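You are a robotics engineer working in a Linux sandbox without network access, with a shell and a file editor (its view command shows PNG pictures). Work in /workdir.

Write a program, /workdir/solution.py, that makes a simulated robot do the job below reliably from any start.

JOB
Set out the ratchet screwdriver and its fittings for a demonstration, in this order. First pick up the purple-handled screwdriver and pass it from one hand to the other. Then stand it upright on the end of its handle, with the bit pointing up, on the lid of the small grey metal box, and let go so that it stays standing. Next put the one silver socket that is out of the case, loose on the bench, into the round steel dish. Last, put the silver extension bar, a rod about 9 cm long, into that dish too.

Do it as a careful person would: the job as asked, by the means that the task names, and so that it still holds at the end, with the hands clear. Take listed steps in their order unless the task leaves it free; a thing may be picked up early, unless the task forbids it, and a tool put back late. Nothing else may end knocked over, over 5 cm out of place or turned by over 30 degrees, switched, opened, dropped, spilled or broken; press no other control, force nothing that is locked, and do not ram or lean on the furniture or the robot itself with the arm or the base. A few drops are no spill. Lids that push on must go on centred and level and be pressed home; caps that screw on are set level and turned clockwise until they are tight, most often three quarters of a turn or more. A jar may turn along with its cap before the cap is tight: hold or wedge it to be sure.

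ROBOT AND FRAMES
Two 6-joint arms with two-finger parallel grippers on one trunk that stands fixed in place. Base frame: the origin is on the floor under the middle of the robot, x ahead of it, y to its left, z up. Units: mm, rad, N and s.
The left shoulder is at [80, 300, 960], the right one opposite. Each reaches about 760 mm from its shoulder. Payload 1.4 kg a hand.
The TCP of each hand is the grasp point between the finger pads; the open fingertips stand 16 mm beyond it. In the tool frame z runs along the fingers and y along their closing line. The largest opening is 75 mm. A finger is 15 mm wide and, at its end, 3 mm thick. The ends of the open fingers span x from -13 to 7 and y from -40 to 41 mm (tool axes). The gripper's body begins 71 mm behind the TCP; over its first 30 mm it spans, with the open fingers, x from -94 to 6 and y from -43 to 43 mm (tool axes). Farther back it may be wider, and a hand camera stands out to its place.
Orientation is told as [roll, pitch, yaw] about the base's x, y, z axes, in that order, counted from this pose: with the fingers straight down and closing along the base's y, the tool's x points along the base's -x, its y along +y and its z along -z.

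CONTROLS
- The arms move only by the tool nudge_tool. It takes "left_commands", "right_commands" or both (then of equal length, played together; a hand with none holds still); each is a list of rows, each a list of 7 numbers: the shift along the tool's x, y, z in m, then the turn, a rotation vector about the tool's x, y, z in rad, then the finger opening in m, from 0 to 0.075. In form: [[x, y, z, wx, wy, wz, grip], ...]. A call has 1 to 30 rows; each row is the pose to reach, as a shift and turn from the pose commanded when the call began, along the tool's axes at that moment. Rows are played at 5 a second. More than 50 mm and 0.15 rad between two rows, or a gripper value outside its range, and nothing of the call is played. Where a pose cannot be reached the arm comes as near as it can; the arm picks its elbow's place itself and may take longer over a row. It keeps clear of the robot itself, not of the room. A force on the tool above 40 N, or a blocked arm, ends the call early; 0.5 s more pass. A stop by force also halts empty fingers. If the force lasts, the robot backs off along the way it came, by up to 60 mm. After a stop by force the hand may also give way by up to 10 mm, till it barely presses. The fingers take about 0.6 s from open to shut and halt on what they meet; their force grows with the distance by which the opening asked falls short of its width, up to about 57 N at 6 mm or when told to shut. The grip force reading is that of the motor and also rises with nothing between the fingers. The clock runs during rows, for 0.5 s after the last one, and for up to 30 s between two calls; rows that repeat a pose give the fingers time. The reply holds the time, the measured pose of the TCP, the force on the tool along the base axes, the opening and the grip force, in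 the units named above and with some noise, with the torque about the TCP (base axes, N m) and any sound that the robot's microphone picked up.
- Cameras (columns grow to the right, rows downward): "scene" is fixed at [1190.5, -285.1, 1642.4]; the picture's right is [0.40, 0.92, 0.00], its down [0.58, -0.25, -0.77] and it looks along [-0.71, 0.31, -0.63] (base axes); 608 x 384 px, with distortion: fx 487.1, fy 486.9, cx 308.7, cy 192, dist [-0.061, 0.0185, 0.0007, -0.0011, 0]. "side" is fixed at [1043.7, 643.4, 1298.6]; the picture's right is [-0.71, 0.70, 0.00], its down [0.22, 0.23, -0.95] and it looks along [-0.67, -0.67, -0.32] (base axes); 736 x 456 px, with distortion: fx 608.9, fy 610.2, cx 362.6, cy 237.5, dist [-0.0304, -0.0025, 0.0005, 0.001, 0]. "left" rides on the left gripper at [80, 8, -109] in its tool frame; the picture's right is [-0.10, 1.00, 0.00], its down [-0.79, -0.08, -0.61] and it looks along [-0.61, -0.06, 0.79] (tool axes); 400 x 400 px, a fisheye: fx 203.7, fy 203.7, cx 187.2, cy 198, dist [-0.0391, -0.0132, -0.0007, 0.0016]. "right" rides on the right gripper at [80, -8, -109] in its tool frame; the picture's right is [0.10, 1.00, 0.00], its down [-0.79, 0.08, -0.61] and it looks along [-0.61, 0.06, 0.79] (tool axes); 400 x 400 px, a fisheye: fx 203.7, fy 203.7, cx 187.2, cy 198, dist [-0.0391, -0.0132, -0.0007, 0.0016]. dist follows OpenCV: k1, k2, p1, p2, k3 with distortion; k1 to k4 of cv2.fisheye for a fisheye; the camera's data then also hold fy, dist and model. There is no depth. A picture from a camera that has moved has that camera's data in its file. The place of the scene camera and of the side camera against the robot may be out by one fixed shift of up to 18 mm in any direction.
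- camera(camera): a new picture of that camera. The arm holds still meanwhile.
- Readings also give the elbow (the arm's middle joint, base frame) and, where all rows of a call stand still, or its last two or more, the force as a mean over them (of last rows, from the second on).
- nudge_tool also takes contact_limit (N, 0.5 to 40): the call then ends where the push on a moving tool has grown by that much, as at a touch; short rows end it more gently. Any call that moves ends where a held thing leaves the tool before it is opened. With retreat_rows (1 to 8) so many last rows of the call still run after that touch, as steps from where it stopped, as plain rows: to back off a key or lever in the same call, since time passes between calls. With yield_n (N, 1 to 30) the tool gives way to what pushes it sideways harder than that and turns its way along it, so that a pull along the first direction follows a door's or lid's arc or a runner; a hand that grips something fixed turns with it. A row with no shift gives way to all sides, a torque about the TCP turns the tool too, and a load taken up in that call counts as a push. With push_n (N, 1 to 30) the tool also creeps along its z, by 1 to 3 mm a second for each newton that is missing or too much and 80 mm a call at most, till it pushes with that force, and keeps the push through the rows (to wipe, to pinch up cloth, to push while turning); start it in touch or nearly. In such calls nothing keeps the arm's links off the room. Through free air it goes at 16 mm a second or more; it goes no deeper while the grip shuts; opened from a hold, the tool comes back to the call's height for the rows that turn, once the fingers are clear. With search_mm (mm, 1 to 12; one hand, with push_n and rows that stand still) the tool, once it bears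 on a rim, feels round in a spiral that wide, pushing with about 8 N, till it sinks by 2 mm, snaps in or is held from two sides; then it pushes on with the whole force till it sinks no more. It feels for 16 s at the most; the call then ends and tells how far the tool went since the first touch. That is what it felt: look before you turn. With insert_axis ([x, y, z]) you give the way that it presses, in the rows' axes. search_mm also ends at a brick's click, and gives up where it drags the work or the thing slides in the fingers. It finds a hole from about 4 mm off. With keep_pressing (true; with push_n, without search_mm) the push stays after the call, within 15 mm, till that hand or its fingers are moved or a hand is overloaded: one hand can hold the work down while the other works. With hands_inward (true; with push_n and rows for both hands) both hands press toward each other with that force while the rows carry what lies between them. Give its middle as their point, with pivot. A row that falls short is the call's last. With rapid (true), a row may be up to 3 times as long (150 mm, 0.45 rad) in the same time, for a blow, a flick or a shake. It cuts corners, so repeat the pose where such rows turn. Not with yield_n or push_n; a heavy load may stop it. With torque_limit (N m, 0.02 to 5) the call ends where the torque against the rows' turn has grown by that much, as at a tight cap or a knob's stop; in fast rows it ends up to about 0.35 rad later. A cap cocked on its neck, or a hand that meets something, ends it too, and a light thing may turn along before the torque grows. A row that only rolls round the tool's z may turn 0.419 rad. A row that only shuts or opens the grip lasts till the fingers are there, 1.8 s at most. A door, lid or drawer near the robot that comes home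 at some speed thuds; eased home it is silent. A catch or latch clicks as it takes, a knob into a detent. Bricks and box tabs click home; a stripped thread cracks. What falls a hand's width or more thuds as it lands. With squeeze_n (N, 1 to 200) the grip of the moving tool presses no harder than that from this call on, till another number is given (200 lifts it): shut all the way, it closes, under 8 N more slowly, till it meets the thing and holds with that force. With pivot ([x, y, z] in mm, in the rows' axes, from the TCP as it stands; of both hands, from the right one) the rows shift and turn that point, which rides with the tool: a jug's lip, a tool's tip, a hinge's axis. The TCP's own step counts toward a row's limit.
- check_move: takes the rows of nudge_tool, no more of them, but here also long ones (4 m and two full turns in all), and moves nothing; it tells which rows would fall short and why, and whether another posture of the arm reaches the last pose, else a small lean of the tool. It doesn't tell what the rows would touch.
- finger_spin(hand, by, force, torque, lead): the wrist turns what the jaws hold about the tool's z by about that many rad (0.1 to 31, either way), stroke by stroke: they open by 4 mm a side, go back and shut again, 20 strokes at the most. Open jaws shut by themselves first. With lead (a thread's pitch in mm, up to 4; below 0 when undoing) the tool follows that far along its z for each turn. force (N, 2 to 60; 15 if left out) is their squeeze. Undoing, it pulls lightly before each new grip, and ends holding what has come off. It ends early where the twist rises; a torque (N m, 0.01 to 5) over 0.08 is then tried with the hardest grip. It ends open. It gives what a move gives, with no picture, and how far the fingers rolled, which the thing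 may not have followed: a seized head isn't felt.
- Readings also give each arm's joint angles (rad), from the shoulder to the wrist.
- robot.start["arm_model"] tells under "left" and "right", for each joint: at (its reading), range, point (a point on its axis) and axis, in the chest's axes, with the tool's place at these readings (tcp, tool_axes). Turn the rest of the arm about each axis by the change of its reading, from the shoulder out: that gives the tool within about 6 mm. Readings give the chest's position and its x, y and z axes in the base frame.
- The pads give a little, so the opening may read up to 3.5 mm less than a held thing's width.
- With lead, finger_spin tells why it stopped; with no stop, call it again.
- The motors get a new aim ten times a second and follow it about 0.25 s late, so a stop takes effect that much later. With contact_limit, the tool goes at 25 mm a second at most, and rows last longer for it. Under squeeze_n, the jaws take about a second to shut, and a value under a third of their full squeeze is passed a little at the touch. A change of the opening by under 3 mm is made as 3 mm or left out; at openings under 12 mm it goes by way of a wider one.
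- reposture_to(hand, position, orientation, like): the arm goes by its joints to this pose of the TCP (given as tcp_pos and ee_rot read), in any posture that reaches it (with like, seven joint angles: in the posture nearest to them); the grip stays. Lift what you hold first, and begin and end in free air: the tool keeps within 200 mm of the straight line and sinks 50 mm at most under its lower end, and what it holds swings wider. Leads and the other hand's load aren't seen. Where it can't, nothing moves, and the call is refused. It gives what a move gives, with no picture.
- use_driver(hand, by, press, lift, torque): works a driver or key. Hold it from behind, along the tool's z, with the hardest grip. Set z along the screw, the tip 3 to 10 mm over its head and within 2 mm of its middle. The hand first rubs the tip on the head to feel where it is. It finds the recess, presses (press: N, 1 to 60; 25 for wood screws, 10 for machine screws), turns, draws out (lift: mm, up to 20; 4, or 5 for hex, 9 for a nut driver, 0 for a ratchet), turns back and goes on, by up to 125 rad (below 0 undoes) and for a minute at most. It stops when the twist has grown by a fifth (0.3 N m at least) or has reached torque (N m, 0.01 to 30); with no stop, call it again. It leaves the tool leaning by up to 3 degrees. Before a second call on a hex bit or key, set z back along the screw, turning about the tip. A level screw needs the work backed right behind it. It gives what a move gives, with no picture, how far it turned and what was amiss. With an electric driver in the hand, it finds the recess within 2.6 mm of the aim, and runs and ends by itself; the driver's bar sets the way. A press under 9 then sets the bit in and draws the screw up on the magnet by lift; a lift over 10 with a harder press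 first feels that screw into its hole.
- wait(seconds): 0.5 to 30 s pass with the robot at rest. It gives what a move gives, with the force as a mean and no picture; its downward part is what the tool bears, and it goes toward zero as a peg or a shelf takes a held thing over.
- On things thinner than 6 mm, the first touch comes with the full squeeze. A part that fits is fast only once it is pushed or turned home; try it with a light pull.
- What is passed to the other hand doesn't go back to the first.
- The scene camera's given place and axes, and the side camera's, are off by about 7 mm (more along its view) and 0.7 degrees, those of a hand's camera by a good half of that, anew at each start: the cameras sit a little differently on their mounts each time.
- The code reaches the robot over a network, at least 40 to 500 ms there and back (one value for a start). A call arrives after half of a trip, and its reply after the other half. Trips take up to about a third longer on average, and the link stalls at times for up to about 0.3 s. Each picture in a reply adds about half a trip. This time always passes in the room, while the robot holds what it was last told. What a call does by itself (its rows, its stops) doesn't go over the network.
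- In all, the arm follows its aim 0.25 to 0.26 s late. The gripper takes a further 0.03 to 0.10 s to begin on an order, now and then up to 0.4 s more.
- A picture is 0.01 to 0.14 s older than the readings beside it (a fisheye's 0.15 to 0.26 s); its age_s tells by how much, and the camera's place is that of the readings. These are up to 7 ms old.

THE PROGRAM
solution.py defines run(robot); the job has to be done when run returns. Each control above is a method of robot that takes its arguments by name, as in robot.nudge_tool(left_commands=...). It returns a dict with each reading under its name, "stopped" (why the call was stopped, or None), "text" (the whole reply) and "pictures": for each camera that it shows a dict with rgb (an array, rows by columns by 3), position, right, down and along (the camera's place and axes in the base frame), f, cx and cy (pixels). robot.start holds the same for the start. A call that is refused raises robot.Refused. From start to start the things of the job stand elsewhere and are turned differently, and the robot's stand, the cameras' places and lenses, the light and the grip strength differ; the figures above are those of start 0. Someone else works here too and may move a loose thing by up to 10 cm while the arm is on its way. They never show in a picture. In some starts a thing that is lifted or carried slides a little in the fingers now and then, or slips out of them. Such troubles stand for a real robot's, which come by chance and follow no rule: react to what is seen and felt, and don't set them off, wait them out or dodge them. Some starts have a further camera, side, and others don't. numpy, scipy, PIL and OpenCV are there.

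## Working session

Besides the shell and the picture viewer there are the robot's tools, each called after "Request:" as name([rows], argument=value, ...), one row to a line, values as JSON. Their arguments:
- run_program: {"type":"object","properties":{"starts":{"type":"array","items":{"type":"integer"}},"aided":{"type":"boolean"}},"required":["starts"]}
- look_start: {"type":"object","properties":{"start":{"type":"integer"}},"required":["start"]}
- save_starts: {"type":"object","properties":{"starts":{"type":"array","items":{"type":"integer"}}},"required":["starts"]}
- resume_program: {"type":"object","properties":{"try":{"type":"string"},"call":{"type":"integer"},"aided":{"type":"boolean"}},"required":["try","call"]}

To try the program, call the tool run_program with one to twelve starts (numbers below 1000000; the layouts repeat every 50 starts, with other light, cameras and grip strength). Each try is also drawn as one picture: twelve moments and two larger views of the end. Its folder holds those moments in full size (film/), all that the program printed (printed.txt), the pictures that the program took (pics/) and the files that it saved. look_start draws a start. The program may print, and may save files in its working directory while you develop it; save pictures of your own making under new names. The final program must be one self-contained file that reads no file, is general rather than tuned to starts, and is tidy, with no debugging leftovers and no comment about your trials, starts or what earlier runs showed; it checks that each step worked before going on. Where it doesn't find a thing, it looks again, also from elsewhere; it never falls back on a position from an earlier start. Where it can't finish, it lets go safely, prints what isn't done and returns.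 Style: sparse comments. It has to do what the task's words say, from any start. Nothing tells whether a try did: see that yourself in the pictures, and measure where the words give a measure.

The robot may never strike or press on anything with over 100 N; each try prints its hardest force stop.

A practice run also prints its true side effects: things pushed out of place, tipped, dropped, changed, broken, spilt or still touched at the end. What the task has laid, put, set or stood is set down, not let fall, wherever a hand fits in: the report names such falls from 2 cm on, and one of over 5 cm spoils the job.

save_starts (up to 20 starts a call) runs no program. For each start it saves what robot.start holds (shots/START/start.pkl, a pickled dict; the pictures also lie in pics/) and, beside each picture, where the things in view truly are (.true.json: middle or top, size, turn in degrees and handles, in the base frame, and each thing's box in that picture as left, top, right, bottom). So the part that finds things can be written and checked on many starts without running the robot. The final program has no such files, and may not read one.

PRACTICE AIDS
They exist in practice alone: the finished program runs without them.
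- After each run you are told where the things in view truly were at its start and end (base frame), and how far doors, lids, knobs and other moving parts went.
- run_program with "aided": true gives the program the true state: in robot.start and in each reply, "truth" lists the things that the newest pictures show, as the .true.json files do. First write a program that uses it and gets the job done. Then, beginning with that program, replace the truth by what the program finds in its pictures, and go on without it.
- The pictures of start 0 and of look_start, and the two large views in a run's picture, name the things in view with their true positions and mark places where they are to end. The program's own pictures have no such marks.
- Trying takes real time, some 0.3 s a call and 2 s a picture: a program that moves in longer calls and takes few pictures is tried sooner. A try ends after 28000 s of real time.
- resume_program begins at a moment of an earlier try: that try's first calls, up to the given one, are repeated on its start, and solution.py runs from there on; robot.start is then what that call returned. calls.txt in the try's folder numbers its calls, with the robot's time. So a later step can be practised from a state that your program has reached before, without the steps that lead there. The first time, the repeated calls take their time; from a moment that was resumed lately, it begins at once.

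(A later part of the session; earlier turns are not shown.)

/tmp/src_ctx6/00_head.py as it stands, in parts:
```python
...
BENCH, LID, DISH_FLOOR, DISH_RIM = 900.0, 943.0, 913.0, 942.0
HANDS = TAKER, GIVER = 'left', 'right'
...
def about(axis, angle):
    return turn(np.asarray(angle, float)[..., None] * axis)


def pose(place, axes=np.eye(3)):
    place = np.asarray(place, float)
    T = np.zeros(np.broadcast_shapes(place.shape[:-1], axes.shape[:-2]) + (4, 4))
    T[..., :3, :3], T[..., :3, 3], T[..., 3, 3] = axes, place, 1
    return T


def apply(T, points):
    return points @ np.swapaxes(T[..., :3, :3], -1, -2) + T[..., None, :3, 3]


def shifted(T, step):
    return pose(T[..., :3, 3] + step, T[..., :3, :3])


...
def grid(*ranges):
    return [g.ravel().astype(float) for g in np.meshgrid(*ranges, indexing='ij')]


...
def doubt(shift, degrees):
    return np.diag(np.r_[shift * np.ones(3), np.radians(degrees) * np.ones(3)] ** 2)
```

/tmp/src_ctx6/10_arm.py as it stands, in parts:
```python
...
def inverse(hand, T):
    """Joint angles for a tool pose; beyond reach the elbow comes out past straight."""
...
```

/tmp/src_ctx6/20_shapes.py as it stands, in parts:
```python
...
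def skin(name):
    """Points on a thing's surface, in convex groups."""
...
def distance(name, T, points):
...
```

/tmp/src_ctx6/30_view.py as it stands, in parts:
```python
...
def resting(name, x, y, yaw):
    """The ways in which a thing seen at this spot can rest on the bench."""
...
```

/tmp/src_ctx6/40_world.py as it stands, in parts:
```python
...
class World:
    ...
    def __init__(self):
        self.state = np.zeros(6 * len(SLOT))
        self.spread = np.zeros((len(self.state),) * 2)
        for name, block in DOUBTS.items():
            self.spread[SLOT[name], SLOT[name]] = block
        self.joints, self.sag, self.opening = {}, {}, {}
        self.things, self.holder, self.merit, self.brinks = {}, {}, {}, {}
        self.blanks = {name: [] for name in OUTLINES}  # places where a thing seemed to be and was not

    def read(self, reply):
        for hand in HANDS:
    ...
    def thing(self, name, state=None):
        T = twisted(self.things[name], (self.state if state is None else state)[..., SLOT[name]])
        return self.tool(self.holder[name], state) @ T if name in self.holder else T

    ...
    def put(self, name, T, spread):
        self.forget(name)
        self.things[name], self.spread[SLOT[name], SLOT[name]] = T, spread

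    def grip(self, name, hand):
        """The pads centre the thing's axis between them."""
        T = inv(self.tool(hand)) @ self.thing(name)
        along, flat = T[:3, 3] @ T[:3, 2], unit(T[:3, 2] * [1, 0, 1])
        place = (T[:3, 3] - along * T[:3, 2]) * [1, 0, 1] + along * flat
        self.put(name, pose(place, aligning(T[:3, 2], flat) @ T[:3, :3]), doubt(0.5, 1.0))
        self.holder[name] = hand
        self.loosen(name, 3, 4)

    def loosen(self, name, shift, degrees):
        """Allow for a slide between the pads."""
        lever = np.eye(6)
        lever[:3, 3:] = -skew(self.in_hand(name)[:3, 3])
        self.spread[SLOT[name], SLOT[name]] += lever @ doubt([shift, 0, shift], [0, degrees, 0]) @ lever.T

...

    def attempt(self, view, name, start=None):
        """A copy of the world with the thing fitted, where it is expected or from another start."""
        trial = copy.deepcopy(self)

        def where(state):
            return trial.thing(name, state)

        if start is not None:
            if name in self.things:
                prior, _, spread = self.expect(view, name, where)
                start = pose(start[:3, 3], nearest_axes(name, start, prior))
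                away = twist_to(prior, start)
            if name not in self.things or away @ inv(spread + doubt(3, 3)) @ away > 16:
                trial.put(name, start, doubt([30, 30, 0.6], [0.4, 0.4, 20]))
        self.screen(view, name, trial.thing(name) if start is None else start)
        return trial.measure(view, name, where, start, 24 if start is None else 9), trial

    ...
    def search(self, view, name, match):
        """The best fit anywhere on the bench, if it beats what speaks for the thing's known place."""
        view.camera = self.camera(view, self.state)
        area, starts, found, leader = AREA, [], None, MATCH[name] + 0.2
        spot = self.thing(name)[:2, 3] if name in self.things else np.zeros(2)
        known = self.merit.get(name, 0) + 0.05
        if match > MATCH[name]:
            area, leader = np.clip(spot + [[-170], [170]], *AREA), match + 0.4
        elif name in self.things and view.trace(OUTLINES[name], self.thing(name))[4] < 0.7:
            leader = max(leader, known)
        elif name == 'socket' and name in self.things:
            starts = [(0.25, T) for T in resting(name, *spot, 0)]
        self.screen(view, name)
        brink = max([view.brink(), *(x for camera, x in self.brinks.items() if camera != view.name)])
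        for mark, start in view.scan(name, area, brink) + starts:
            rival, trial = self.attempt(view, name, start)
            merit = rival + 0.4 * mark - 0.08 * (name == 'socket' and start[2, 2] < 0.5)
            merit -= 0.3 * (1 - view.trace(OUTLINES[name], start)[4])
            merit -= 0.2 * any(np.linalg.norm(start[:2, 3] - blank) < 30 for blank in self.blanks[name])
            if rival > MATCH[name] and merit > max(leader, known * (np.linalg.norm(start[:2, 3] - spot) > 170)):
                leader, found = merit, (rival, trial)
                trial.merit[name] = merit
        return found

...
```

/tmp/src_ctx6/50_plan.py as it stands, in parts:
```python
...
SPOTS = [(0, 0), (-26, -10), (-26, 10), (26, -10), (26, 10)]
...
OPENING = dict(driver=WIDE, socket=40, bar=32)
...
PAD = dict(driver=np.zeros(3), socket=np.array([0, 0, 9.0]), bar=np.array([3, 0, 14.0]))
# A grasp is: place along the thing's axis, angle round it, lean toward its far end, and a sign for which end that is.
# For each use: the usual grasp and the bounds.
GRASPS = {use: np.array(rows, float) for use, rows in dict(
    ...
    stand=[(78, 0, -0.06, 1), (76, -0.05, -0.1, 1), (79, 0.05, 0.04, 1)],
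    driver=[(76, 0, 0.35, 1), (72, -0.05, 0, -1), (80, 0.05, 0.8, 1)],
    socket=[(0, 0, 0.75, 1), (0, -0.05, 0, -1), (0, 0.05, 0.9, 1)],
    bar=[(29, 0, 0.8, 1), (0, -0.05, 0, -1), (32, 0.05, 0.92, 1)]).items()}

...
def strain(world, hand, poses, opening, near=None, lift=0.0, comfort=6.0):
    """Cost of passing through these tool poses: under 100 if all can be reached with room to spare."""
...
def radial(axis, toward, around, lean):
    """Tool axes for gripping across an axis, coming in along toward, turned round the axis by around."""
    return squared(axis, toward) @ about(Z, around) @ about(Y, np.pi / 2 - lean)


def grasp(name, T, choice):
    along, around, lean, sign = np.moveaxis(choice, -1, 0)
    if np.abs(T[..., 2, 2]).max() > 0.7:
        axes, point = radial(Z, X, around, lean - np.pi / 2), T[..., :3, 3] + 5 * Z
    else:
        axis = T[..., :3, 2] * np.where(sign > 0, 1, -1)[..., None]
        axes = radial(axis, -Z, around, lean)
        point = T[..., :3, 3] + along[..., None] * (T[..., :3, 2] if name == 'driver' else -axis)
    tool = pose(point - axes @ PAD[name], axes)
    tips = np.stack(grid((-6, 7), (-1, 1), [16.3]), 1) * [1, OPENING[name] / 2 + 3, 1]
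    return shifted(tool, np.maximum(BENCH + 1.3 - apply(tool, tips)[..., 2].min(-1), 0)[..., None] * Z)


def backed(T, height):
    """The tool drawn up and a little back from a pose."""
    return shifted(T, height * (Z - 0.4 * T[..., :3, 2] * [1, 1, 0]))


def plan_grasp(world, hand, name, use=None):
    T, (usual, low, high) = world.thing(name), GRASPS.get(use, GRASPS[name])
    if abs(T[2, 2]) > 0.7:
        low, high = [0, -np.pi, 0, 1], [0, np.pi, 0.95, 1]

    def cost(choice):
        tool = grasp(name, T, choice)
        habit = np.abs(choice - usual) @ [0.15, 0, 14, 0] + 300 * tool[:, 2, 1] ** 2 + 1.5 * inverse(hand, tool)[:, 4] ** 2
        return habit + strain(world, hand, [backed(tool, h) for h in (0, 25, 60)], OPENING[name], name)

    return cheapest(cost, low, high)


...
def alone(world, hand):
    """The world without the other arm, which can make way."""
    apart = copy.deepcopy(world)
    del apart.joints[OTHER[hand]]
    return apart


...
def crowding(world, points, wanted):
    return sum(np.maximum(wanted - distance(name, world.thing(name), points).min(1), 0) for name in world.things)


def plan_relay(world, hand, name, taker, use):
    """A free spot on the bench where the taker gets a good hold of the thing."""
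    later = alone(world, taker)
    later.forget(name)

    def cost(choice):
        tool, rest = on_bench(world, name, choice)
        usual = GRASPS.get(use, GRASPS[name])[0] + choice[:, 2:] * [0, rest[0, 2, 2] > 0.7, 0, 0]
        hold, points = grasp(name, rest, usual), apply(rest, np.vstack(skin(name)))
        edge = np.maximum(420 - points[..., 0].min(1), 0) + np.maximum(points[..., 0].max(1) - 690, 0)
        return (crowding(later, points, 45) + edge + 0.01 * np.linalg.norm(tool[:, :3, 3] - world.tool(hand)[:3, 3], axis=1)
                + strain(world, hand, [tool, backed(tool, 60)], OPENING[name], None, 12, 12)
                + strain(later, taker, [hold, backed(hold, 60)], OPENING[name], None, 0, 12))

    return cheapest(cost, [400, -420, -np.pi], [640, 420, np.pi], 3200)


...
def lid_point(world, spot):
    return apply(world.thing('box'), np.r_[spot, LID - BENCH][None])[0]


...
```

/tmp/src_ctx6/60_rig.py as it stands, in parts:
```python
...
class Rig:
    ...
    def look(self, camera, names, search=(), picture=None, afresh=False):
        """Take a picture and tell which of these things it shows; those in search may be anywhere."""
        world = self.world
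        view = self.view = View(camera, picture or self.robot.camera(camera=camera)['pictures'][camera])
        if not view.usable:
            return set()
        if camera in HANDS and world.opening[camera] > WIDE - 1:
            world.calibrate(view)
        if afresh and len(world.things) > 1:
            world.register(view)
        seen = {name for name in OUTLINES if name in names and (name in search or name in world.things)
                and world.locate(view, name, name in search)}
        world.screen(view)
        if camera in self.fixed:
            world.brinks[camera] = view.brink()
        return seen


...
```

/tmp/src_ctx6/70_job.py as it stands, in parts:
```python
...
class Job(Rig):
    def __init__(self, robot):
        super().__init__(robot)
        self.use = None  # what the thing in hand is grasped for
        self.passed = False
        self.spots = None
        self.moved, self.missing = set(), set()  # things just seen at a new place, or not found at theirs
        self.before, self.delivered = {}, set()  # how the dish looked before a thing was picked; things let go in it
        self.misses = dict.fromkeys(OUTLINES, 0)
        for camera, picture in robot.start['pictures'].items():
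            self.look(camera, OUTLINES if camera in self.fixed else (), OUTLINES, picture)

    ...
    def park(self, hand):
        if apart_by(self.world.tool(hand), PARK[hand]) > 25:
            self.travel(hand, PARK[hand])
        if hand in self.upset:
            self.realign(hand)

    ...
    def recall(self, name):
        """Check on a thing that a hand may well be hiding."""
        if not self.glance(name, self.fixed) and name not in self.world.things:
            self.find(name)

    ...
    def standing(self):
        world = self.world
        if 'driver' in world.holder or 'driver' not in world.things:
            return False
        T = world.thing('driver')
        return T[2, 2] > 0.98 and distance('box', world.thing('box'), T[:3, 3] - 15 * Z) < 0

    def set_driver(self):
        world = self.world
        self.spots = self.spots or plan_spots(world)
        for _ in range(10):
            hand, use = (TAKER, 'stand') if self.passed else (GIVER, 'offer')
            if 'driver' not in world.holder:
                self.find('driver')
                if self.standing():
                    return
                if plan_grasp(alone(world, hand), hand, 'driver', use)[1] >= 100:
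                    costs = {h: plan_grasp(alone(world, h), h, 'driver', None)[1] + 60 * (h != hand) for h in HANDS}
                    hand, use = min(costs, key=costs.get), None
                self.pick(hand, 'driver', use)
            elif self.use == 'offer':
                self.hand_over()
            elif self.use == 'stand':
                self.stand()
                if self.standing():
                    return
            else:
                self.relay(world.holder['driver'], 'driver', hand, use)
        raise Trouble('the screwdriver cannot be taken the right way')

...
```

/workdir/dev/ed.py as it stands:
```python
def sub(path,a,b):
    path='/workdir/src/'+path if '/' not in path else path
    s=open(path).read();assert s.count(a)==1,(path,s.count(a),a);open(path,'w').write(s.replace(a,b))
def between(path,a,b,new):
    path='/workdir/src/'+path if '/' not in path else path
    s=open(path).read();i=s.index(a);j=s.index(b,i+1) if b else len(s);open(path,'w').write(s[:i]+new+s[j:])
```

```bash
cd /workdir; ls runs | tail -20; cat dev/tr.py dev/show.py dev/pts.py dev/t_all.py dev/state.py; cp -r src /tmp/src_ctx6
```

```text
016_start18
016_start25
016_start3
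016_start7
017_start13
017_start14
017_start19
017_start25
017_start26
017_start28
018_start10
018_start15
018_start20
018_start22
018_start25
018_start27
019_start51
019_start54
019_start56
019_start59
# usage: tr.py RUN from to [names]  compact trace between call indices
import sys,re,glob
run=sys.argv[1];a,b=int(sys.argv[2]),int(sys.argv[3]);keep=sys.argv[4].split(',') if len(sys.argv)>4 else None
i=0
for l in open(sorted(glob.glob(f'/workdir/runs/{run}*'))[0]+'/trace.txt'):
    l=l.rstrip();m=re.match(r'\s*(?:o |\[)(\d+)',l)
    if m: i=int(m.group(1))
    if not a<=i<=b or "['stops so far: " in l: continue
    l=re.sub(r' lag \[[^]]*\]','',l)
    if l.lstrip().startswith('o '):
        parts=re.sub(r' [\d.]+s$','',l).split(' | ')
        l=' | '.join([parts[0]]+[p for p in parts[1:] if (p.split()[0] in keep if keep else p.split()[1]!='0.00')])
    l=re.sub(r'(?<=\S) +',' ',l).replace('[ ','[').replace(' ]',']').replace('. ',' ').replace('.]',']')
    print(l[:230])
# usage: show.py RUN idx[,idx..] [k]  -> overlay of estimate (green) on logged pictures
exec(open('dev/lib.py').read())
import replay,pickle
run=sys.argv[1];idx=list(map(int,sys.argv[2].split(',')));k=float(sys.argv[3]) if len(sys.argv)>3 else 1.5
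log,worlds=pickle.load(open(sorted(glob.glob(f'/workdir/runs/{run}*'))[0]+'/log.pkl','rb'));ims=[]
for i in idx:
    j,c,v=[x for x in worlds if x[0]==i][-1];w=World();vars(w).update(v)
    view=View(c,log[i][2]['pictures'][c]);im=None
    for n in w.things:
        w.screen(view,n,w.thing(n));im=draw(view,OUTLINES[n],w.thing(n),im,k)
    if c in HANDS and w.opening[c]>74:
        view.cover([]);im=draw(view,fingers_outline,w.tool(c),im,k,(0,0,255))
    cv2.putText(im,f'{i} {c}',(5,18),0,.6,(0,255,255),1)
    H=int(400*k);im=cv2.resize(im,(H,int(im.shape[0]*H/im.shape[1])),interpolation=cv2.INTER_AREA) if c not in HANDS else im
    ims.append(np.vstack([im,np.zeros((H-im.shape[0],H,3),np.uint8)]))
sheet(ims,min(len(ims),int(sys.argv[4]) if len(sys.argv)>4 else 2),'/tmp/show.png')
# usage: pts.py RUN idx,.. NAME [half k] -> outline points coloured by their match (green good, red bad)
exec(open('dev/lib.py').read())
import pickle
def marks(view,name,T,half=70,k=4,label=''):
    uv,normal,colour,jac,share=view.trace(OUTLINES[name],T)[:5]
    im=cv2.resize(view.lens['rgb'][:,:,::-1],None,fx=k,fy=k,interpolation=cv2.INTER_CUBIC)
    if len(uv):
        place,weight=view.edges(uv,normal,colour,2);m=(weight*np.exp(-.5*(place/.7)**2)).max(1)
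        for u,v in zip(uv,m): cv2.circle(im,tuple(((u+.5)*k-.5).round().astype(int)),2,(0,int(255*min(1,2*v)),int(255*min(1,2-2*v))),-1)
    u=view.project(apply(T,np.vstack(skin(name))).mean(0)[None])[0]
    im=cv2.getRectSubPix(im,(2*half*k,2*half*k),tuple(map(float,u*k)));cv2.putText(im,label,(5,18),0,.6,(0,255,255),1);return im
if __name__=='__main__':
    name=sys.argv[1];half=int(sys.argv[2]);k=int(sys.argv[3]);ims=[]
    for spec in sys.argv[4:]:
        run,idx=spec.split(':');log,worlds=pickle.load(open(sorted(glob.glob(f'/workdir/runs/{run}*'))[0]+'/log.pkl','rb'))
        for i in map(int,idx.split(',')):
            j,c,v=[x for x in worlds if x[0]==i][-1];w=World();vars(w).update(v)
            view=View(c,log[i][2]['pictures'][c]);T=w.thing(name);w.screen(view,name,T)
            ims.append(marks(view,name,T,half,k,f'{run} {i} {c}'))
    sheet(ims,min(len(ims),3),'/tmp/show.png')
# whole-job planning on true layouts with random joint errors; usage: t_all.py SEED STARTS
exec(open('dev/lib.py').read())
rng=np.random.default_rng(int(sys.argv[1]))
for s in map(int,sys.argv[2:]):
    d,T=shot(s);w=World();w.read(d)
    for h in HANDS:
        w.state[SLOT[h]]=rng.multivariate_normal(np.zeros(6),DOUBTS[h]);w.joints[h]=w.solve(h,PARK[h])
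    for n in OUTLINES: w.put(n,truepose(n,T),doubt(1,1))
    spots=plan_spots(w);c,v=plan_grasp(w,'right','driver','offer');line=f'{s:2d} drv {v:.0f}'
    u=holding(w,'right','driver',grasp('driver',w.thing('driver'),c));O,v=plan_offer(u);u.joints['right']=u.solve('right',O)
    c,v2=plan_take(u);line+=f' off {v:.0f} take {v2:.0f}'
    u=holding(u,'left','driver',second_hold(u,O,c));u.joints['right']=w.joints['right'];(spot,yaw),v=plan_stand(u,spots);line+=f' stand {spot} {v:.0f}'
    w.put('driver',pose(lid_point(w,spot)),doubt(1,1));dish=w.thing('dish')[:3,3]
    for n in('socket','bar'):
        cost,h,direct=plan_stow(w,n)
        if not h: line+=f' | {n} IMPOSSIBLE {[round(plan_grasp(alone(w,k),k,n)[1]) for k in HANDS]}';continue
        a=alone(w,h);c,g=plan_grasp(a,h,n);line+=f' | {h[0]} {g:.0f}'
        if not direct:
            u=holding(a,h,n,grasp(n,w.thing(n),c));u.joints[h]=u.solve(h,grasp(n,w.thing(n),c));u.joints[OTHER[h]]=w.joints[OTHER[h]]
            c,g=plan_relay(u,h,n,OTHER[h],None);w.put(n,on_bench(u,n,c)[1],doubt(1,1));h=OTHER[h];line+=f' > {g:.0f} '+h[0]
        a=alone(w,h);c,_=plan_grasp(a,h,n);u=holding(a,h,n,grasp(n,w.thing(n),c));c,v=plan_release(u,h,n)
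        tool,pts=over_dish(u,n,c);P=tool@u.in_hand(n);fall=P[2,3]-DISH_FLOOR-RESTS[n]
        line+=f' rel {v:.0f} fall {fall:.0f}'
        w.put(n,pose([*P[:2,3],DISH_FLOOR+12.5]),doubt(1,1))
    print(line,flush=True)
# usage: state.py RUN hand [from to] -> joint offsets and their sd after each look
exec(open('dev/lib.py').read())
import pickle
log,worlds=pickle.load(open(sorted(glob.glob(f'/workdir/runs/{sys.argv[1]}*'))[0]+'/log.pkl','rb'));h=sys.argv[2]
a,b=map(int,sys.argv[3:5]) if len(sys.argv)>3 else (0,999)
np.set_printoptions(precision=1,suppress=True,linewidth=200)
for i,c,v in worlds:
    if c==h and a<=i<=b:
        w=World();vars(w).update(v);sd=np.sqrt(np.diag(w.spread))
        print(i,'q',np.degrees(w.joints[h]).round(),'off',np.degrees(w.offset(h)),'sd',np.degrees(sd[SLOT[h]]),'eye',w.state[SLOT[h+' eye']][:3],np.degrees(w.state[SLOT[h+' eye']][3:]))
```

```bash
cd /workdir; ls runs/019_start54 runs/019_start54/film | head -50; grep -n -E "CHAOS|Trouble|^ *\[.*\] (stow|pick|deliver|relay|set_driver|hand_over|stand|finish|abandon)|TEXT" runs/019_start54/trace.txt | grep -v "stops so far" | cut -c1-220 | head -80
```

```text
runs/019_start54:
calls.txt
film
film.png
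log.pkl
ops.pkl
pics
printed.txt
solution.py
trace.txt

runs/019_start54/film:
00_0s.png
01_255s.png
02_664s.png
03_812s.png
04_987s.png
05_1134s.png
06_1265s.png
07_1328s.png
08_1458s.png
09_1576s.png
10_1682s.png
11_1710s.png
15:[8 t16] set_driver
21: [10 t16] pick right driver offer
36: [23 t58] hand_over
39:CHAOS drop driver [ 493. -133.  990.]
40:   TEXT None ['heard: thud']
41:Trouble: the driver has left the right hand.
46:[30 t75] set_driver
51: [32 t75] pick right driver offer
66: [47 t97] hand_over
90: [69 t132] stand
96:CHAOS drop driver [ 499.  131. 1043.]
97:   TEXT None ['heard: thud']
98:Trouble: the driver has left the left hand.
103:[78 t152] set_driver
110: [80 t152] pick left driver
125: [101 t183] relay left driver left stand
141: [112 t203] pick left driver stand
156: [129 t226] stand
186:[163 t279] stow socket
187: [163 t279] stowed socket
197: [169 t291] pick left socket dish
212: [184 t317] deliver left socket
217:CHAOS drop socket [ 525.  -55. 1102.]
218:   TEXT None ['heard: thud']
219:Trouble: the socket has left the left hand.
224:[193 t340] stow socket
225: [193 t340] stowed socket
239: [201 t340] pick right socket
252:   TEXT stopped in row 7 (right hand): the held thing left the tool; the commanded pose is now the measured one ['stopped in row 7 (right hand): the held thing left the tool; the commanded pose is now the measured on
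253:Trouble: the socket has left the right hand.
258:[222 t375] stow socket
259: [222 t375] stowed socket
273: [230 t375] pick right socket
288: [247 t401] relay right socket left
298: [257 t416] stowed socket
303: [259 t416] pick left socket dish
319: [282 t457] deliver left socket
337: [296 t481] stowed socket
343:[299 t486] stow bar
344: [299 t486] stowed bar
352: [303 t486] pick left bar dish
367: [320 t518] deliver left bar
372:CHAOS drop bar [ 707.  244. 1252.]
373:   TEXT None ['heard: thud']
374:Trouble: the bar has left the left hand.
379:[328 t540] stow bar
380: [328 t540] stowed bar
449:Trouble: the bar is not to be found.
451:[380 t662] stow bar
452: [380 t662] stowed bar
470:Trouble: neither hand can get at the bar.
477:[396 t662] stow bar
478: [396 t662] stowed bar
539:Trouble: neither hand can get at the bar.
541:[442 t807] stow bar
542: [442 t807] stowed bar
572:Trouble: neither hand can get at the bar.
574:[463 t850] stow bar
575: [463 t850] stowed bar
645:Trouble: neither hand can get at the bar.
647:[516 t976] stow bar
648: [516 t976] stowed bar
694:Trouble: neither hand can get at the bar.
701:[553 t1053] stow bar
702: [553 t1053] stowed bar
771:Trouble: the bar is not to be found.
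773:[605 t1185] stow bar
774: [605 t1185] stowed bar
844:Trouble: neither hand can get at the bar.
846:[658 t1316] stow bar
847: [658 t1316] stowed bar
917:Trouble: neither hand can get at the bar.
919:[710 t1447] stow bar
920: [710 t1447] stowed bar
989:Trouble: the bar is not to be found.
996:[766 t1572] stow bar
997: [766 t1572] stowed bar
1066:Trouble: the bar is not to be found.
1067:[818 t1706] abandon
```

```bash
cd /workdir; cat dev/lib.py; cat dev/slips.py; cat dev/replay.py
```

```text
import glob,sys
sys.path.insert(0,'/workdir/dev')
for _f in sorted(glob.glob('/workdir/src/*.py')): exec(compile(open(_f).read(),_f,'exec'))
np.set_printoptions(precision=2,suppress=True,linewidth=170)
def draw(view,outline,T,im=None,k=2,col=(0,255,0)):
    if im is None: im=cv2.resize(view.lens['rgb'][:,:,::-1],None,fx=k,fy=k,interpolation=cv2.INTER_CUBIC)
    for u in view.trace(outline,T)[0]: cv2.circle(im,tuple(((u+.5)*k-.5).round().astype(int)),1 if k>3 else 0,col,-1)
    return im
def sheet(ims,cols,path):
    ims=list(ims)
    while len(ims)%cols: ims.append(np.zeros_like(ims[0]))
    cv2.imwrite(path,np.vstack([np.hstack(ims[i:i+cols]) for i in range(0,len(ims),cols)]))
def truepose(name,T):
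    n={'box':'die-cast box','dish':'steel parts dish','socket':'thirteen millimetre socket','bar':'extension bar','driver':'ratchet screwdriver'}[name]
    if n not in T: return None
    t=T[n];c=np.array(t['centre'])
    if name=='box': return pose([*c[:2],900],about(Z,np.radians(t['yaw'])))
    if name=='dish': return pose([*c[:2],900])
    if name=='socket': return pose([*c[:2],np.mean(t['foot_top_z'])])
    if name=='bar': return lying(*c,np.radians(t['yaw']+90),np.radians(90-t['tilt']))
    if 'cross-head bit' in T: d=unit(np.array(T['cross-head bit']['centre'])-c)
    elif 'ratchet collar' in T: d=unit(np.array(T['ratchet collar']['axis']))
    else: return None
    return pose(c-53.5*d,aligning(Z,d))


def shot(s):
    import pickle,json
    d=pickle.load(open(f'/workdir/shots/{s}/start.pkl','rb'));T={}
    for f in glob.glob(f'/workdir/shots/{s}/pics/*.true.json'):
        for t in json.load(open(f))['things']: T[t['name']]=t
    return d,T
def scatter(x,y,c,xl,yl,title,S=300):
    im=np.full((S,S,3),255,np.uint8);f=lambda a,b:(int((a-xl[0])/(xl[1]-xl[0])*S),int(S-(b-yl[0])/(yl[1]-yl[0])*S))
    cv2.line(im,f(xl[0],0),f(xl[1],0),(190,)*3);cv2.line(im,f(0,yl[0]),f(0,yl[1]),(190,)*3);cv2.line(im,f(-9,-9),f(9,9),(220,)*3)
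    cols=cv2.applyColorMap(np.uint8(np.clip(c,0,1)*255)[:,None],cv2.COLORMAP_JET)[:,0]
    for a,b,k in zip(x,y,cols): cv2.circle(im,f(a,b),1,tuple(map(int,k)),-1)
    cv2.putText(im,f'{title} {xl}{yl}',(3,12),0,.38,(0,0,0));cv2.rectangle(im,(0,0),(S-1,S-1),(0,0,0));return im
# usage: slips.py RUN.. -> where the hand was when a thing left it
import glob,pickle,sys,numpy as np
np.set_printoptions(precision=0,suppress=True)
for pat in sys.argv[1:]:
  for f in sorted(glob.glob(f'/workdir/runs/{pat}*/log.pkl')):
    log=pickle.load(open(f,'rb'))[0];grip={};prev=None
    for i,(n,kw,r) in enumerate(log):
        if isinstance(r,str) or n!='nudge_tool': continue
        h=[k for k in('left','right') if k+'_commands' in kw][0];rows=kw[h+'_commands']
        if rows[-1][6]==0 and h not in grip: grip[h]=(r['time'],np.array(r[h+'_tcp_pos']),r[h+'_grip_width'])
        if r['stopped'] and 'left the tool' in r['stopped']:
            t,p,w=grip[h];T=[x[2]['truth'] for x in log[i:] if x[0]=='camera' and 'truth' in x[2]]
            key='screwdriver' if w>25 else 'socket' if w>13 else 'bar';c=next((np.array(x['centre']) for TT in T for x in TT if x['name'].endswith(key)),None)
            print(f.split('/')[-2],i,h,key,r['stopped'][11:17],'of',len(rows),'dt %.1f'%(r['time']-t),'grip at',p,'call from',np.array(prev[h+'_tcp_pos'])-p,'to',np.array(r[h+'_tcp_pos'])-p,'lands',None if c is None else c-p)
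        if rows[-1][6]>0: grip.pop(h,None)
        prev=r
import pickle,sys,glob
class Done(BaseException): pass
class Fake:
    replay=True
    class Refused(Exception): pass
    def __init__(s,run):
        s.log=pickle.load(open(sorted(glob.glob(f'/workdir/runs/{run}*'))[0]+'/log.pkl','rb'))[0];s.start=s.log[0][2];s.i=0
    def __getattr__(s,name):
        def call(**kw):
            s.i+=1
            if s.i>=len(s.log) or s.log[s.i][0]!=name: raise Done(f'replay ends at {s.i}')
            r=s.log[s.i][2]
            if isinstance(r,str): raise s.Refused(r)
            return r
        return call
def world_at(run,index,World):
    """world after the last look at or before index, with the readings up to index"""
    log,worlds=pickle.load(open(sorted(glob.glob(f'/workdir/runs/{run}*'))[0]+'/log.pkl','rb'))
    i,c,v=[x for x in worlds if x[0]<=index][-1];w=World();vars(w).update(v)
    for n,kw,r in log[i+1:index+1]:
        if not isinstance(r,str) and 'time' in r: w.read(r)
    return w,log
```

```bash
cd /workdir; python3 dev/tr.py 019_start54 320 400 bar,dish | head -110; cat runs/019_start54/printed.txt | tail -20
```

```text
  o 320 left | dish 0.79 [0.6 -0.4 0.3] | bar 0.00 [-0.2 -1.4 2]
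 [320 t518] deliver left bar
  [320 t518] recall dish
   o 321 scene | dish 0.77 [0.7 -0.4 0.3]
   o 322 side | dish 0.80 [0.6 -0.4 0.3]
  * plan_release [-0.41 0.98 -1.08 -3.24 -1.09 9.82] 20.3
CHAOS drop bar [707 244 1252]
   TEXT None ['heard: thud']
Trouble: the bar has left the left hand.
[325 t531] clear
  clasp left 32 -> 31.9
  slide left x1 to [659 242 1288] err [5.7 -0.5 -1.8] [0 0.1 -0.1] w 31.9 F [6 1 4]
  travel left x1 to [330 330 1090] err [-3 -0.7 -0.5] [0.3 -0.7 0.4] w 31.9 F [4 0 2]
[328 t540] stow bar
 [328 t540] stowed bar
  [328 t540] dish_pictures
   o 329 scene | dish 0.79 [0.7 -0.4 0.3]
   o 330 side | dish 0.83 [0.6 -0.4 0.3]
  * novelty 0.002
  * novelty 0.001
  o 331 scene | dish 0.79 [0.7 -0.4 0.3] | bar 0.00
  o 332 side | dish 0.83 [0.6 -0.4 0.3] | bar 0.00
  o 333 left | dish 0.72 [0.6 -0.4 0.3] | bar 0.00
  o 334 right | dish 0.76 [0.6 -0.4 0.3] | bar 0.00
 [334 t540] find bar
  o 335 scene | dish 0.79 [0.6 -0.5 0.3] | bar 0.00
  o 336 side | dish 0.83 [0.6 -0.5 0.3] | bar 0.00
  o 337 left | dish 0.69 [0.7 -0.5 0.3] | bar 0.00
  o 338 right | dish 0.79 [0.6 -0.5 0.3] | bar 0.00
  o 339 scene | dish 0.78 [0.7 -0.5 0.3] | bar 0.00
  o 340 side | dish 0.83 [0.6 -0.5 0.3] | bar 0.00
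  * plan_view [385.49 180.94 1010.65] 0.9
   travel left x1 to [385 181 1011] err [-0.6 2.1 1.6] [-0.2 0.4 -0.6] w 31.9 F [1 -0 1]
  o 342 left | dish 0.00 [0.6 -0.4 0.3] | bar 0.00
   travel left x1 to [330 330 1090] err [0.3 -0.5 -7.9] [0.4 0.9 -0] w 31.9 F [1 -0 -2]
  * plan_view [409.7 -171.76 1024.24] 0.0
   travel right x1 to [410 -172 1024] err [-2.6 -5.9 -0.7] [0.1 0.9 0.7] w 40.2 F [-3 -1 -2]
  o 345 right | dish 0.00 [0.6 -0.4 0.3] | bar 0.00
   travel right x1 to [330 -330 1090] err [5.4 -1.3 -0.6] [-0.7 -0.6 -0.8] w 40.2 F [1 1 0]
  * plan_view [573.27 169.62 1042.09] 9.5
   travel left x1 to [573 170 1042] err [2.4 4.4 8.7] [-0.1 -1 0.1] w 31.9 F [-7 1 -4]
  o 348 left | dish 0.80 [0.7 -0.5 0.3] | bar 0.00
   travel left x1 to [330 330 1090] err [-0.3 -3 -3.9] [-0.2 0.4 -0.1] w 31.9 F [2 1 3]
  * plan_view [545.94 -150.66 1015.96] 0.2
   travel right x1 to [546 -151 1016] err [-6 -2.2 1.3] [0.4 1.1 0.8] w 40.2 F [-4 -2 -2]
  o 351 right | dish 0.79 [0.8 -0.5 0.3] | bar 0.00
   travel right x1 to [330 -330 1090] err [11.9 -3.2 2.6] [-0.8 -0.7 -0.7] w 40.2 F [1 1 3]
  * plan_view [411.2 386.88 1025.88] 0.0
   travel left x1 to [411 387 1026] err [-4.6 -2.5 -2.2] [-0.4 0.4 -0.4] w 31.9 F [-1 0 -2]
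  o 354 left | dish 0.78 [0.7 -0.5 0.3] | bar 0.00
   travel left x1 to [330 330 1090] err [6.6 4.6 2.2] [0.3 -0.3 0.8] w 31.9 F [1 -0 2]
  * plan_view [409.58 -384.7 1023.93] 0.0
   travel right x1 to [410 -385 1024] err [-9.7 5 -0.7] [0.8 0.5 1] w 40.2 F [-3 1 -2]
  o 357 right | dish 0.85 [0.7 -0.5 0.3] | bar 0.00
   travel right x1 to [330 -330 1090] err [5.4 -4.9 -0.5] [-0.6 0.2 -1.2] w 40.2 F [1 -1 0]
  * plan_view [579.68 346.27 1019.93] 0.1
   travel left x1 to [580 346 1020] err [-5.7 -2.1 3.2] [-0.5 0.1 -0.5] w 31.9 F [-8 0 -4]
  o 360 left | dish 0.79 [0.7 -0.5 0.3] | bar 0.00
   travel left x1 to [330 330 1090] err [5.5 2.2 1.9] [0.3 0.4 0.3] w 31.9 F [4 -0 3]
  * plan_view [574.15 -345.98 1015.44] 0.2
   travel right x1 to [574 -346 1015] err [-6.7 -1.7 2.2] [0.5 0.7 0.7] w 40.2 F [-7 -1 -3]
  o 363 right | dish 0.86 [0.7 -0.4 0.3] | bar 0.00
   travel right x1 to [330 -330 1090] err [8.8 1.9 4.7] [-0.5 -1 -0.3] w 40.2 F [3 1 2]
  * plan_view [432.61 8.49 1024.26] 0.0
   travel left x1 to [433 8 1024] err [-2.1 -0.8 5.6] [-0.5 -0.6 -0.1] w 31.9 F [-3 3 -0]
  o 366 left | dish 0.77 [0.7 -0.5 0.3] | bar 0.00
   travel left x1 to [330 330 1090] err [-2 0.8 -3.2] [0.3 0.9 0.1] w 31.9 F [2 1 2]
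  * plan_view [432.82 -5.01 1028] 0.1
   travel right x1 to [433 -5 1028] err [-1.5 -7.5 1.1] [0 0.7 0.4] w 40.2 F [-3 -2 -4]
  o 369 right | dish 0.00 [0.6 -0.4 0.3] | bar 0.00
   travel right x1 to [330 -330 1090] err [4.1 -0.7 3.4] [-0.5 -0.3 -0.2] w 40.2 F [2 0 2]
  * plan_view [348.93 521.32 1022.13] 0.0
   travel left x1 to [349 521 1022] err [0.7 -2.3 0.5] [-0.3 -0.2 -0.7] w 31.9 F [-3 -3 -2]
  o 372 left | dish 0.00 [0.6 -0.4 0.3] | bar 0.00
   travel left x1 to [330 330 1090] err [6 4.4 0.7] [0.3 -0.4 1.4] w 31.9 F [2 1 2]
  * plan_view [352.33 -523.77 1026.74] 0.1
   travel right x1 to [352 -524 1027] err [-1.3 6.5 -0.1] [0.6 0.3 1] w 40.2 F [-2 1 -0]
  o 375 right | dish 0.00 [0.6 -0.4 0.3] | bar 0.00
   travel right x1 to [330 -330 1090] err [5.6 -4.1 -0.5] [-0.3 -0.2 -1.1] w 40.2 F [2 -1 1]
  o 377 left | dish 0.73 [0.6 -0.4 0.3] | bar 0.00
  o 378 right | dish 0.78 [0.6 -0.4 0.3] | bar 0.00
  o 379 scene | dish 0.79 [0.6 -0.4 0.3] | bar 0.00
  o 380 side | dish 0.83 [0.6 -0.4 0.3] | bar 0.00
Trouble: the bar is not to be found.
[380 t662] clear
[380 t662] stow bar
 [380 t662] stowed bar
  [380 t662] dish_pictures
   o 381 scene | dish 0.79 [0.6 -0.4 0.3]
   o 382 side | dish 0.83 [0.6 -0.5 0.3]
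  * novelty 0.002
  * novelty 0.001
  o 383 scene | dish 0.80 [0.6 -0.5 0.3] | bar 0.00
  o 384 side | dish 0.83 [0.6 -0.5 0.3] | bar 0.00
  o 385 left | dish 0.72 [0.6 -0.5 0.3] | bar 0.00
  o 386 right | dish 0.73 [0.6 -0.5 0.3] | bar 0.00
 [386 t662] find bar
  o 387 scene | dish 0.79 [0.6 -0.5 0.3] | bar 0.00
  o 388 side | dish 0.83 [0.6 -0.5 0.3] | bar 0.00
  o 389 left | dish 0.78 [0.5 -0.5 0.3] | bar 0.80 [-2.4 -0.6 -0.2]
  o 390 right | dish 0.73 [0.5 -0.5 0.3] | bar 0.00 [-2.4 -0.6 -0.2]
  o 391 scene | dish 0.83 [0.5 -0.5 0.3] | bar 0.00 [-2.4 -0.6 -0.2]
  o 392 side | dish 0.86 [0.5 -0.5 0.3] | bar 0.00 [-2.4 -0.6 -0.2]
 * plan_stow 1000 None False
Trouble: neither hand can get at the bar.
[392 t662] clear
[392 t662] take_stock
 o 393 scene | dish 0.79 [0.5 -0.5 0.3] | bar 0.00
 o 394 side | dish 0.83 [0.5 -0.5 0.3] | bar 0.00
 o 395 left | dish 0.74 [0.5 -0.6 0.3] | bar 0.77 [-0.8 -1.8 -0.2]
Trouble: the driver has left the right hand.
Trouble: the driver has left the left hand.
Trouble: the socket has left the left hand.
Trouble: the socket has left the right hand.
Trouble: the bar has left the left hand.
Trouble: the bar is not to be found.
Trouble: neither hand can get at the bar.
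Trouble: neither hand can get at the bar.
Trouble: neither hand can get at the bar.
Trouble: neither hand can get at the bar.
Trouble: neither hand can get at the bar.
Trouble: the bar is not to be found.
Trouble: neither hand can get at the bar.
Trouble: neither hand can get at the bar.
Trouble: the bar is not to be found.
Trouble: the bar is not to be found.
Not done: putting the extension bar in 
calls 819 t 1705.5
```

```bash
cd /workdir; OMP_NUM_THREADS=1 python3 dev/show.py 019_start54 329,331,333,335 1.2 2 2>&1 | tail -3
```

```text
(no output)
```

View /tmp/show.png

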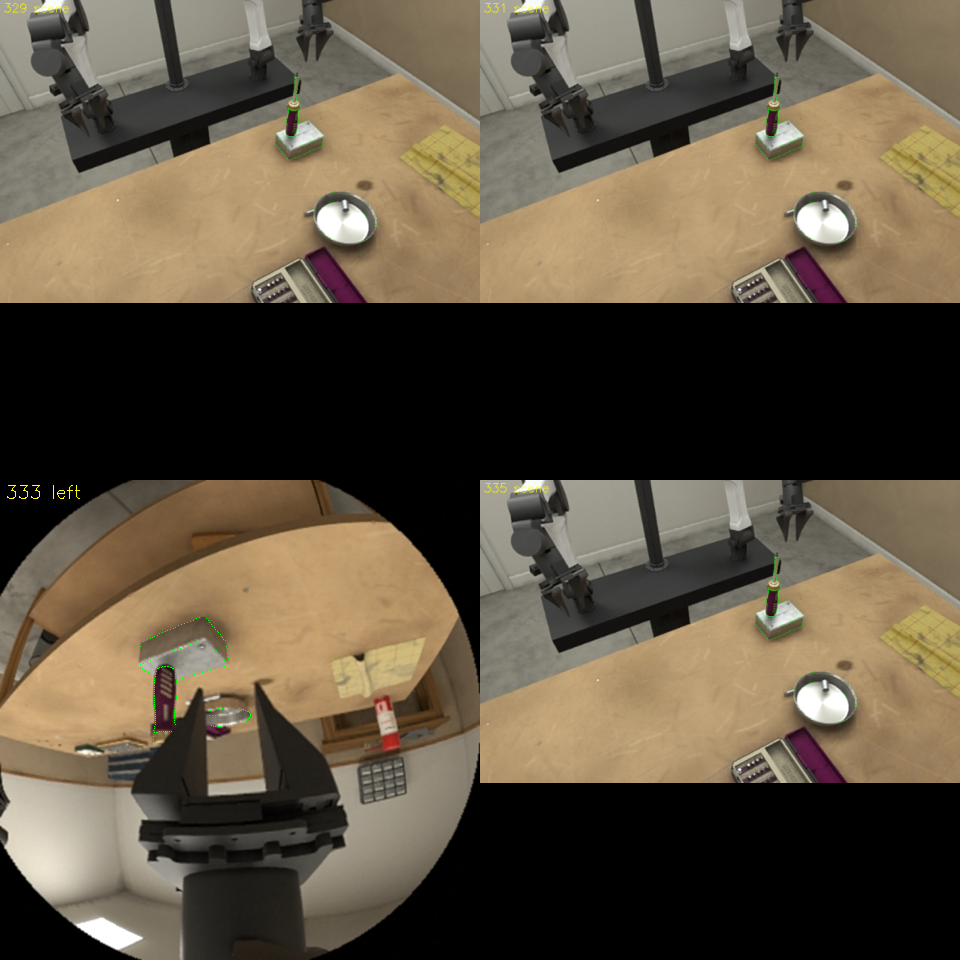

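```bash
cd /workdir; cat > /tmp/e.py <<'EOF'
exec(open('dev/ed.py').read())
P='src/50_plan.py'
sub(P,"""# A grasp is: place along the thing's axis, angle round it, lean toward its far end, and a sign for which end that is.
""","""# A grasp is: place along the thing's axis, turn about the vertical, lean toward its far end, and which end that is.
""")
sub(P,"""    driver=[(76, 0, 0.35, 1), (72, -0.05, 0, -1), (80, 0.05, 0.8, 1)],
    socket=[(0, 0, 0.75, 1), (0, -0.05, 0, -1), (0, 0.05, 0.9, 1)],
    bar=[(29, 0, 0.8, 1), (0, -0.05, 0, -1), (32, 0.05, 0.92, 1)]).items()}""",
"""    driver=[(76, 0, 0.35, 1), (28, -0.55, 0, -1), (80, 0.55, 0.86, 1)],
    socket=[(0, 0, 0.75, 1), (0, -0.3, 0, -1), (0, 0.3, 0.9, 1)],
    bar=[(29, 0, 0.8, 1), (0, -0.3, 0, -1), (32, 0.3, 0.92, 1)]).items()}""")
between(P,"def grasp(name","def backed(",'''def grasp(name, T, choice):
    along, swerve, lean, sign = np.moveaxis(choice, -1, 0)
    if np.abs(T[..., 2, 2]).max() > 0.7:
        axis, point = X, T[..., :3, 3] + (along[..., None] if name == 'driver' else 5) * Z
    else:
        axis = T[..., :3, 2] * np.where(sign > 0, 1, -1)[..., None]
        point = T[..., :3, 3] + along[..., None] * (T[..., :3, 2] if name == 'driver' else -axis)
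    axes = about(Z, swerve) @ radial(axis, -Z, 0, lean)
    tool = pose(point - axes @ PAD[name], axes)
    tips = np.stack(grid((-6, 7), (-1, 1), [16.3]), 1) * [1, OPENING[name] / 2 + 3, 1]
    floor = np.where(point[..., 2] > LID + 3, LID + 3, BENCH + 1.3)
    return shifted(tool, np.maximum(floor - apply(tool, tips)[..., 2].min(-1), 0)[..., None] * Z)


''')
EOF
python3 /tmp/e.py; cat dev/ed.py; python3 - <<'EOF'
exec(open('/workdir/dev/lib.py').read())
for a in (0,.7):
    print(radial(Z,X,a,.6-np.pi/2)); print(about(Z,a)@radial(X,-Z,0,.6))
EOF
```

```text
def sub(path,a,b):
    path='/workdir/src/'+path if '/' not in path else path
    s=open(path).read();assert s.count(a)==1,(path,s.count(a),a);open(path,'w').write(s.replace(a,b))
def between(path,a,b,new):
    path='/workdir/src/'+path if '/' not in path else path
    s=open(path).read();i=s.index(a);j=s.index(b,i+1) if b else len(s);open(path,'w').write(s[:i]+new+s[j:])
[[-0.83  0.    0.56]
 [ 0.    1.    0.  ]
 [-0.56  0.   -0.83]]
[[-0.83  0.    0.56]
 [ 0.    1.    0.  ]
 [-0.56  0.   -0.83]]
[[-0.63 -0.64  0.43]
 [-0.53  0.76  0.36]
 [-0.56  0.   -0.83]]
[[-0.63 -0.64  0.43]
 [-0.53  0.76  0.36]
 [-0.56  0.   -0.83]]
```

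```bash
cd /workdir; cat > /tmp/e.py <<'EOF'
exec(open('dev/ed.py').read())
P='src/50_plan.py';J='src/70_job.py';W='src/40_world.py';R='src/60_rig.py'
sub(P,"T[..., :3, 3] + (along[..., None] if name == 'driver' else 5) * Z","T[..., :3, 3] + 5 * Z")
sub(P,"""    if abs(T[2, 2]) > 0.7:
        low, high = [0, -np.pi, 0, 1], [0, np.pi, 0.95, 1]
""","""    weights = [0.15, 40, 14, 0]
    if abs(T[2, 2]) > 0.7:
        low, high, weights = [0, -np.pi, 0, 1], [0, np.pi, 0.95, 1], [0, 0, 14, 0]
""")
sub(P,"""        habit = np.abs(choice - usual) @ [0.15, 0, 14, 0] + 300 * tool[:, 2, 1] ** 2 + 1.5 * inverse(hand, tool)[:, 4] ** 2
""","""        habit = np.abs(choice - usual) @ weights + 1.5 * inverse(hand, tool)[:, 4] ** 2
""")
sub(P,'''"""A free spot on the bench where the taker gets a good hold of the thing."""''','''"""A free spot on the bench where the taker gets a good hold of the thing, or as near to one as can be."""''')
sub(P,"""        return (crowding(later, points, 45) + edge + 0.01 * np.linalg.norm(tool[:, :3, 3] - world.tool(hand)[:3, 3], axis=1)
                + strain(world, hand, [tool, backed(tool, 60)], OPENING[name], None, 12, 12)
                + strain(later, taker, [hold, backed(hold, 60)], OPENING[name], None, 0, 12))
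""","""        way = np.linalg.norm(tool[:, :3, 3] - world.tool(hand)[:3, 3], axis=1)
        laying = strain(world, hand, [tool, backed(tool, 60)], OPENING[name], None, 12, 12)
        taking = strain(later, taker, [hold, backed(hold, 60)], OPENING[name], None, 0, 12)
        return crowding(later, points, 45) + edge + 0.01 * way + laying + np.minimum(taking, 45 + 0.008 * taking)
""")
sub(J,"""                    costs = {h: plan_grasp(alone(world, h), h, 'driver', None)[1] + 60 * (h != hand) for h in HANDS}
                    hand, use = min(costs, key=costs.get), None
""","""                    use = None
                    if not self.passed and plan_grasp(alone(world, hand), hand, 'driver')[1] >= 100:
                        hand = TAKER
""")
sub(J,"""        if 'driver' in world.holder or 'driver' not in world.things:
            return False""","""        if not self.passed or 'driver' in world.holder or 'driver' not in world.things:
            return False""")
sub(J,"""        world = self.world
        self.park(GIVER)
        self.recall('box')""","""        world, self.passed = self.world, True
        self.park(GIVER)
        self.recall('box')""")
sub(W,"""            starts = [(0.25, T) for T in resting(name, *spot, 0)]
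""","""            starts = [(0.25, T) for T in resting(name, *spot, 0)]
        elif name == 'driver' and name in self.loose and 'box' in self.things:
            starts = [(0.25, pose(lid_point(self, place))) for place in SPOTS]
""")
sub(W,"""                trial.put(name, start, doubt([30, 30, 0.6], [0.4, 0.4, 20]))
""","""                spread = doubt([30, 30, 25], [14, 14, 20]) if self.propped(name, start) else doubt([30, 30, 0.6], [0.4, 0.4, 20])
                trial.put(name, start, spread)
""")
sub(W,"""    def attempt(self, view, name, start=None):""",'''    def propped(self, name, T):
        """Whether a thing that has fallen here may have come to rest on the box."""
        return (name in self.loose and 'box' in self.things and T[2, 3] < LID
                and distance('box', self.thing('box'), apply(T, np.vstack(skin(name)))).min() < 15)

    def attempt(self, view, name, start=None):''')
sub(W,"""  # places where a thing seemed to be and was not
""","""  # places where a thing seemed to be and was not
        self.loose = set()  # things that have been in a hand, and so may be anywhere
""")
sub(W,"""        self.holder[name] = hand
        self.loosen(name, 3, 4)""","""        self.holder[name] = hand
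        self.loose.add(name)
        self.loosen(name, 3, 4)""")
EOF
python3 /tmp/e.py; dev/build.sh drop; time OMP_NUM_THREADS=1 python3 dev/t_all.py 1 $(seq 0 14) > /tmp/a1.txt & OMP_NUM_THREADS=1 python3 dev/t_all.py 1 $(seq 15 29) > /tmp/a2.txt; wait; cat /tmp/a1.txt /tmp/a2.txt
```

```text
1739 solution.py
 0 drv 1 off 5 take 3 stand (0, 0) 1 | l 0 rel 1 fall 1 | l 10 rel 1 fall 1
 1 drv 1 off 3 take 3 stand (0, 0) 1 | l 0 rel 0 fall 0 | l 0 rel 1 fall 1
 2 drv 1 off 2 take 3 stand (0, 0) 1 | l 1 rel 4 fall 2 | l 7 rel 12 fall 10
 3 drv 1 off 4 take 3 stand (0, 0) 1 | l 0 rel 33 fall 29 | r 0 > 4 l rel 41 fall 32
 4 drv 1 off 2 take 3 stand (26, -10) 1 | l 0 rel 10 fall 10 | l 1 rel 21 fall 20
 5 drv 1 off 2 take 3 stand (0, 0) 1 | l 0 rel 2 fall 2 | l 1 rel 3 fall 1
 6 drv 1 off 6 take 3 stand (0, 0) 1 | l 0 rel 15 fall 13 | r 0 > 4 l rel 26 fall 23
 7 drv 1 off 2 take 3 stand (0, 0) 1 | l 7 rel 0 fall 0 | l 1 rel 1 fall 1
 8 drv 1 off 3 take 3 stand (-26, 10) 1 | l 2 rel 4 fall 3 | r 0 rel 30 fall 28
 9 drv 1 off 3 take 3 stand (0, 0) 1 | l 0 rel 0 fall 0 | r 0 > 3 l rel 1 fall 1
10 drv 1 off 1 take 3 stand (0, 0) 1 | l 0 rel 0 fall 0 | l 0 rel 1 fall 1
11 drv 1 off 2 take 3 stand (0, 0) 1 | l 0 rel 14 fall 13 | l 14 rel 21 fall 13
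12 drv 1 off 3 take 3 stand (26, 10) 1 | l 0 rel 18 fall 17 | l 0 rel 30 fall 22
13 drv 1 off 3 take 3 stand (0, 0) 1 | l 1 rel 12 fall 11 | r 0 rel 31 fall 29
14 drv 1 off 2 take 3 stand (0, 0) 1 | l 4 rel 31 fall 28 | l 1 rel 43 fall 36
15 drv 1 off 5 take 3 stand (0, 0) 2 | l 0 rel 2 fall 0 | l 0 rel 4 fall 2
16 drv 1 off 3 take 3 stand (-26, 10) 1 | l 0 rel 4 fall 2 | l 1 rel 10 fall 8
17 drv 1 off 4 take 3 stand (0, 0) 1 | l 0 rel 0 fall 0 | r 0 rel 18 fall 11
18 drv 1 off 7 take 3 stand (0, 0) 1 | l 0 rel 6 fall 3 | r 0 rel 32 fall 24
19 drv 1 off 2 take 3 stand (0, 0) 1 | l 0 rel 6 fall 5 | l 1 rel 9 fall 8
20 drv 1 off 4 take 3 stand (0, 0) 1 | l 0 rel 0 fall 0 | r 0 > 4 l rel 1 fall 1
21 drv 1 off 4 take 3 stand (0, 0) 1 | l 0 rel 1 fall 1 | l 15 rel 1 fall 1
22 drv 1 off 1 take 3 stand (0, 0) 1 | l 0 rel 0 fall 0 | l 0 rel 1 fall 1
23 drv 1 off 4 take 3 stand (0, 0) 1 | l 0 rel 2 fall 2 | r 0 rel 14 fall 12
24 drv 1 off 2 take 3 stand (0, 0) 1 | l 2 rel 1 fall 1 | l 0 rel 1 fall 1
25 drv 1 off 5 take 3 stand (0, 0) 1 | l 0 rel 18 fall 15 | r 0 rel 35 fall 28
26 drv 1 off 3 take 3 stand (26, -10) 1 | l 0 rel 17 fall 14 | l 1 rel 26 fall 24
27 drv 1 off 3 take 3 stand (0, 0) 1 | l 0 rel 0 fall 0 | r 0 rel 5 fall 3
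28 drv 1 off 2 take 3 stand (-26, 10) 1 | l 0 rel 3 fall 2 | l 0 rel 6 fall 5
29 drv 1 off 5 take 3 stand (0, 0) 1 | l 0 rel 1 fall 0 | l 1 rel 2 fall 1
real	3m31.278s
user	3m25.620s
sys	0m3.761s
```

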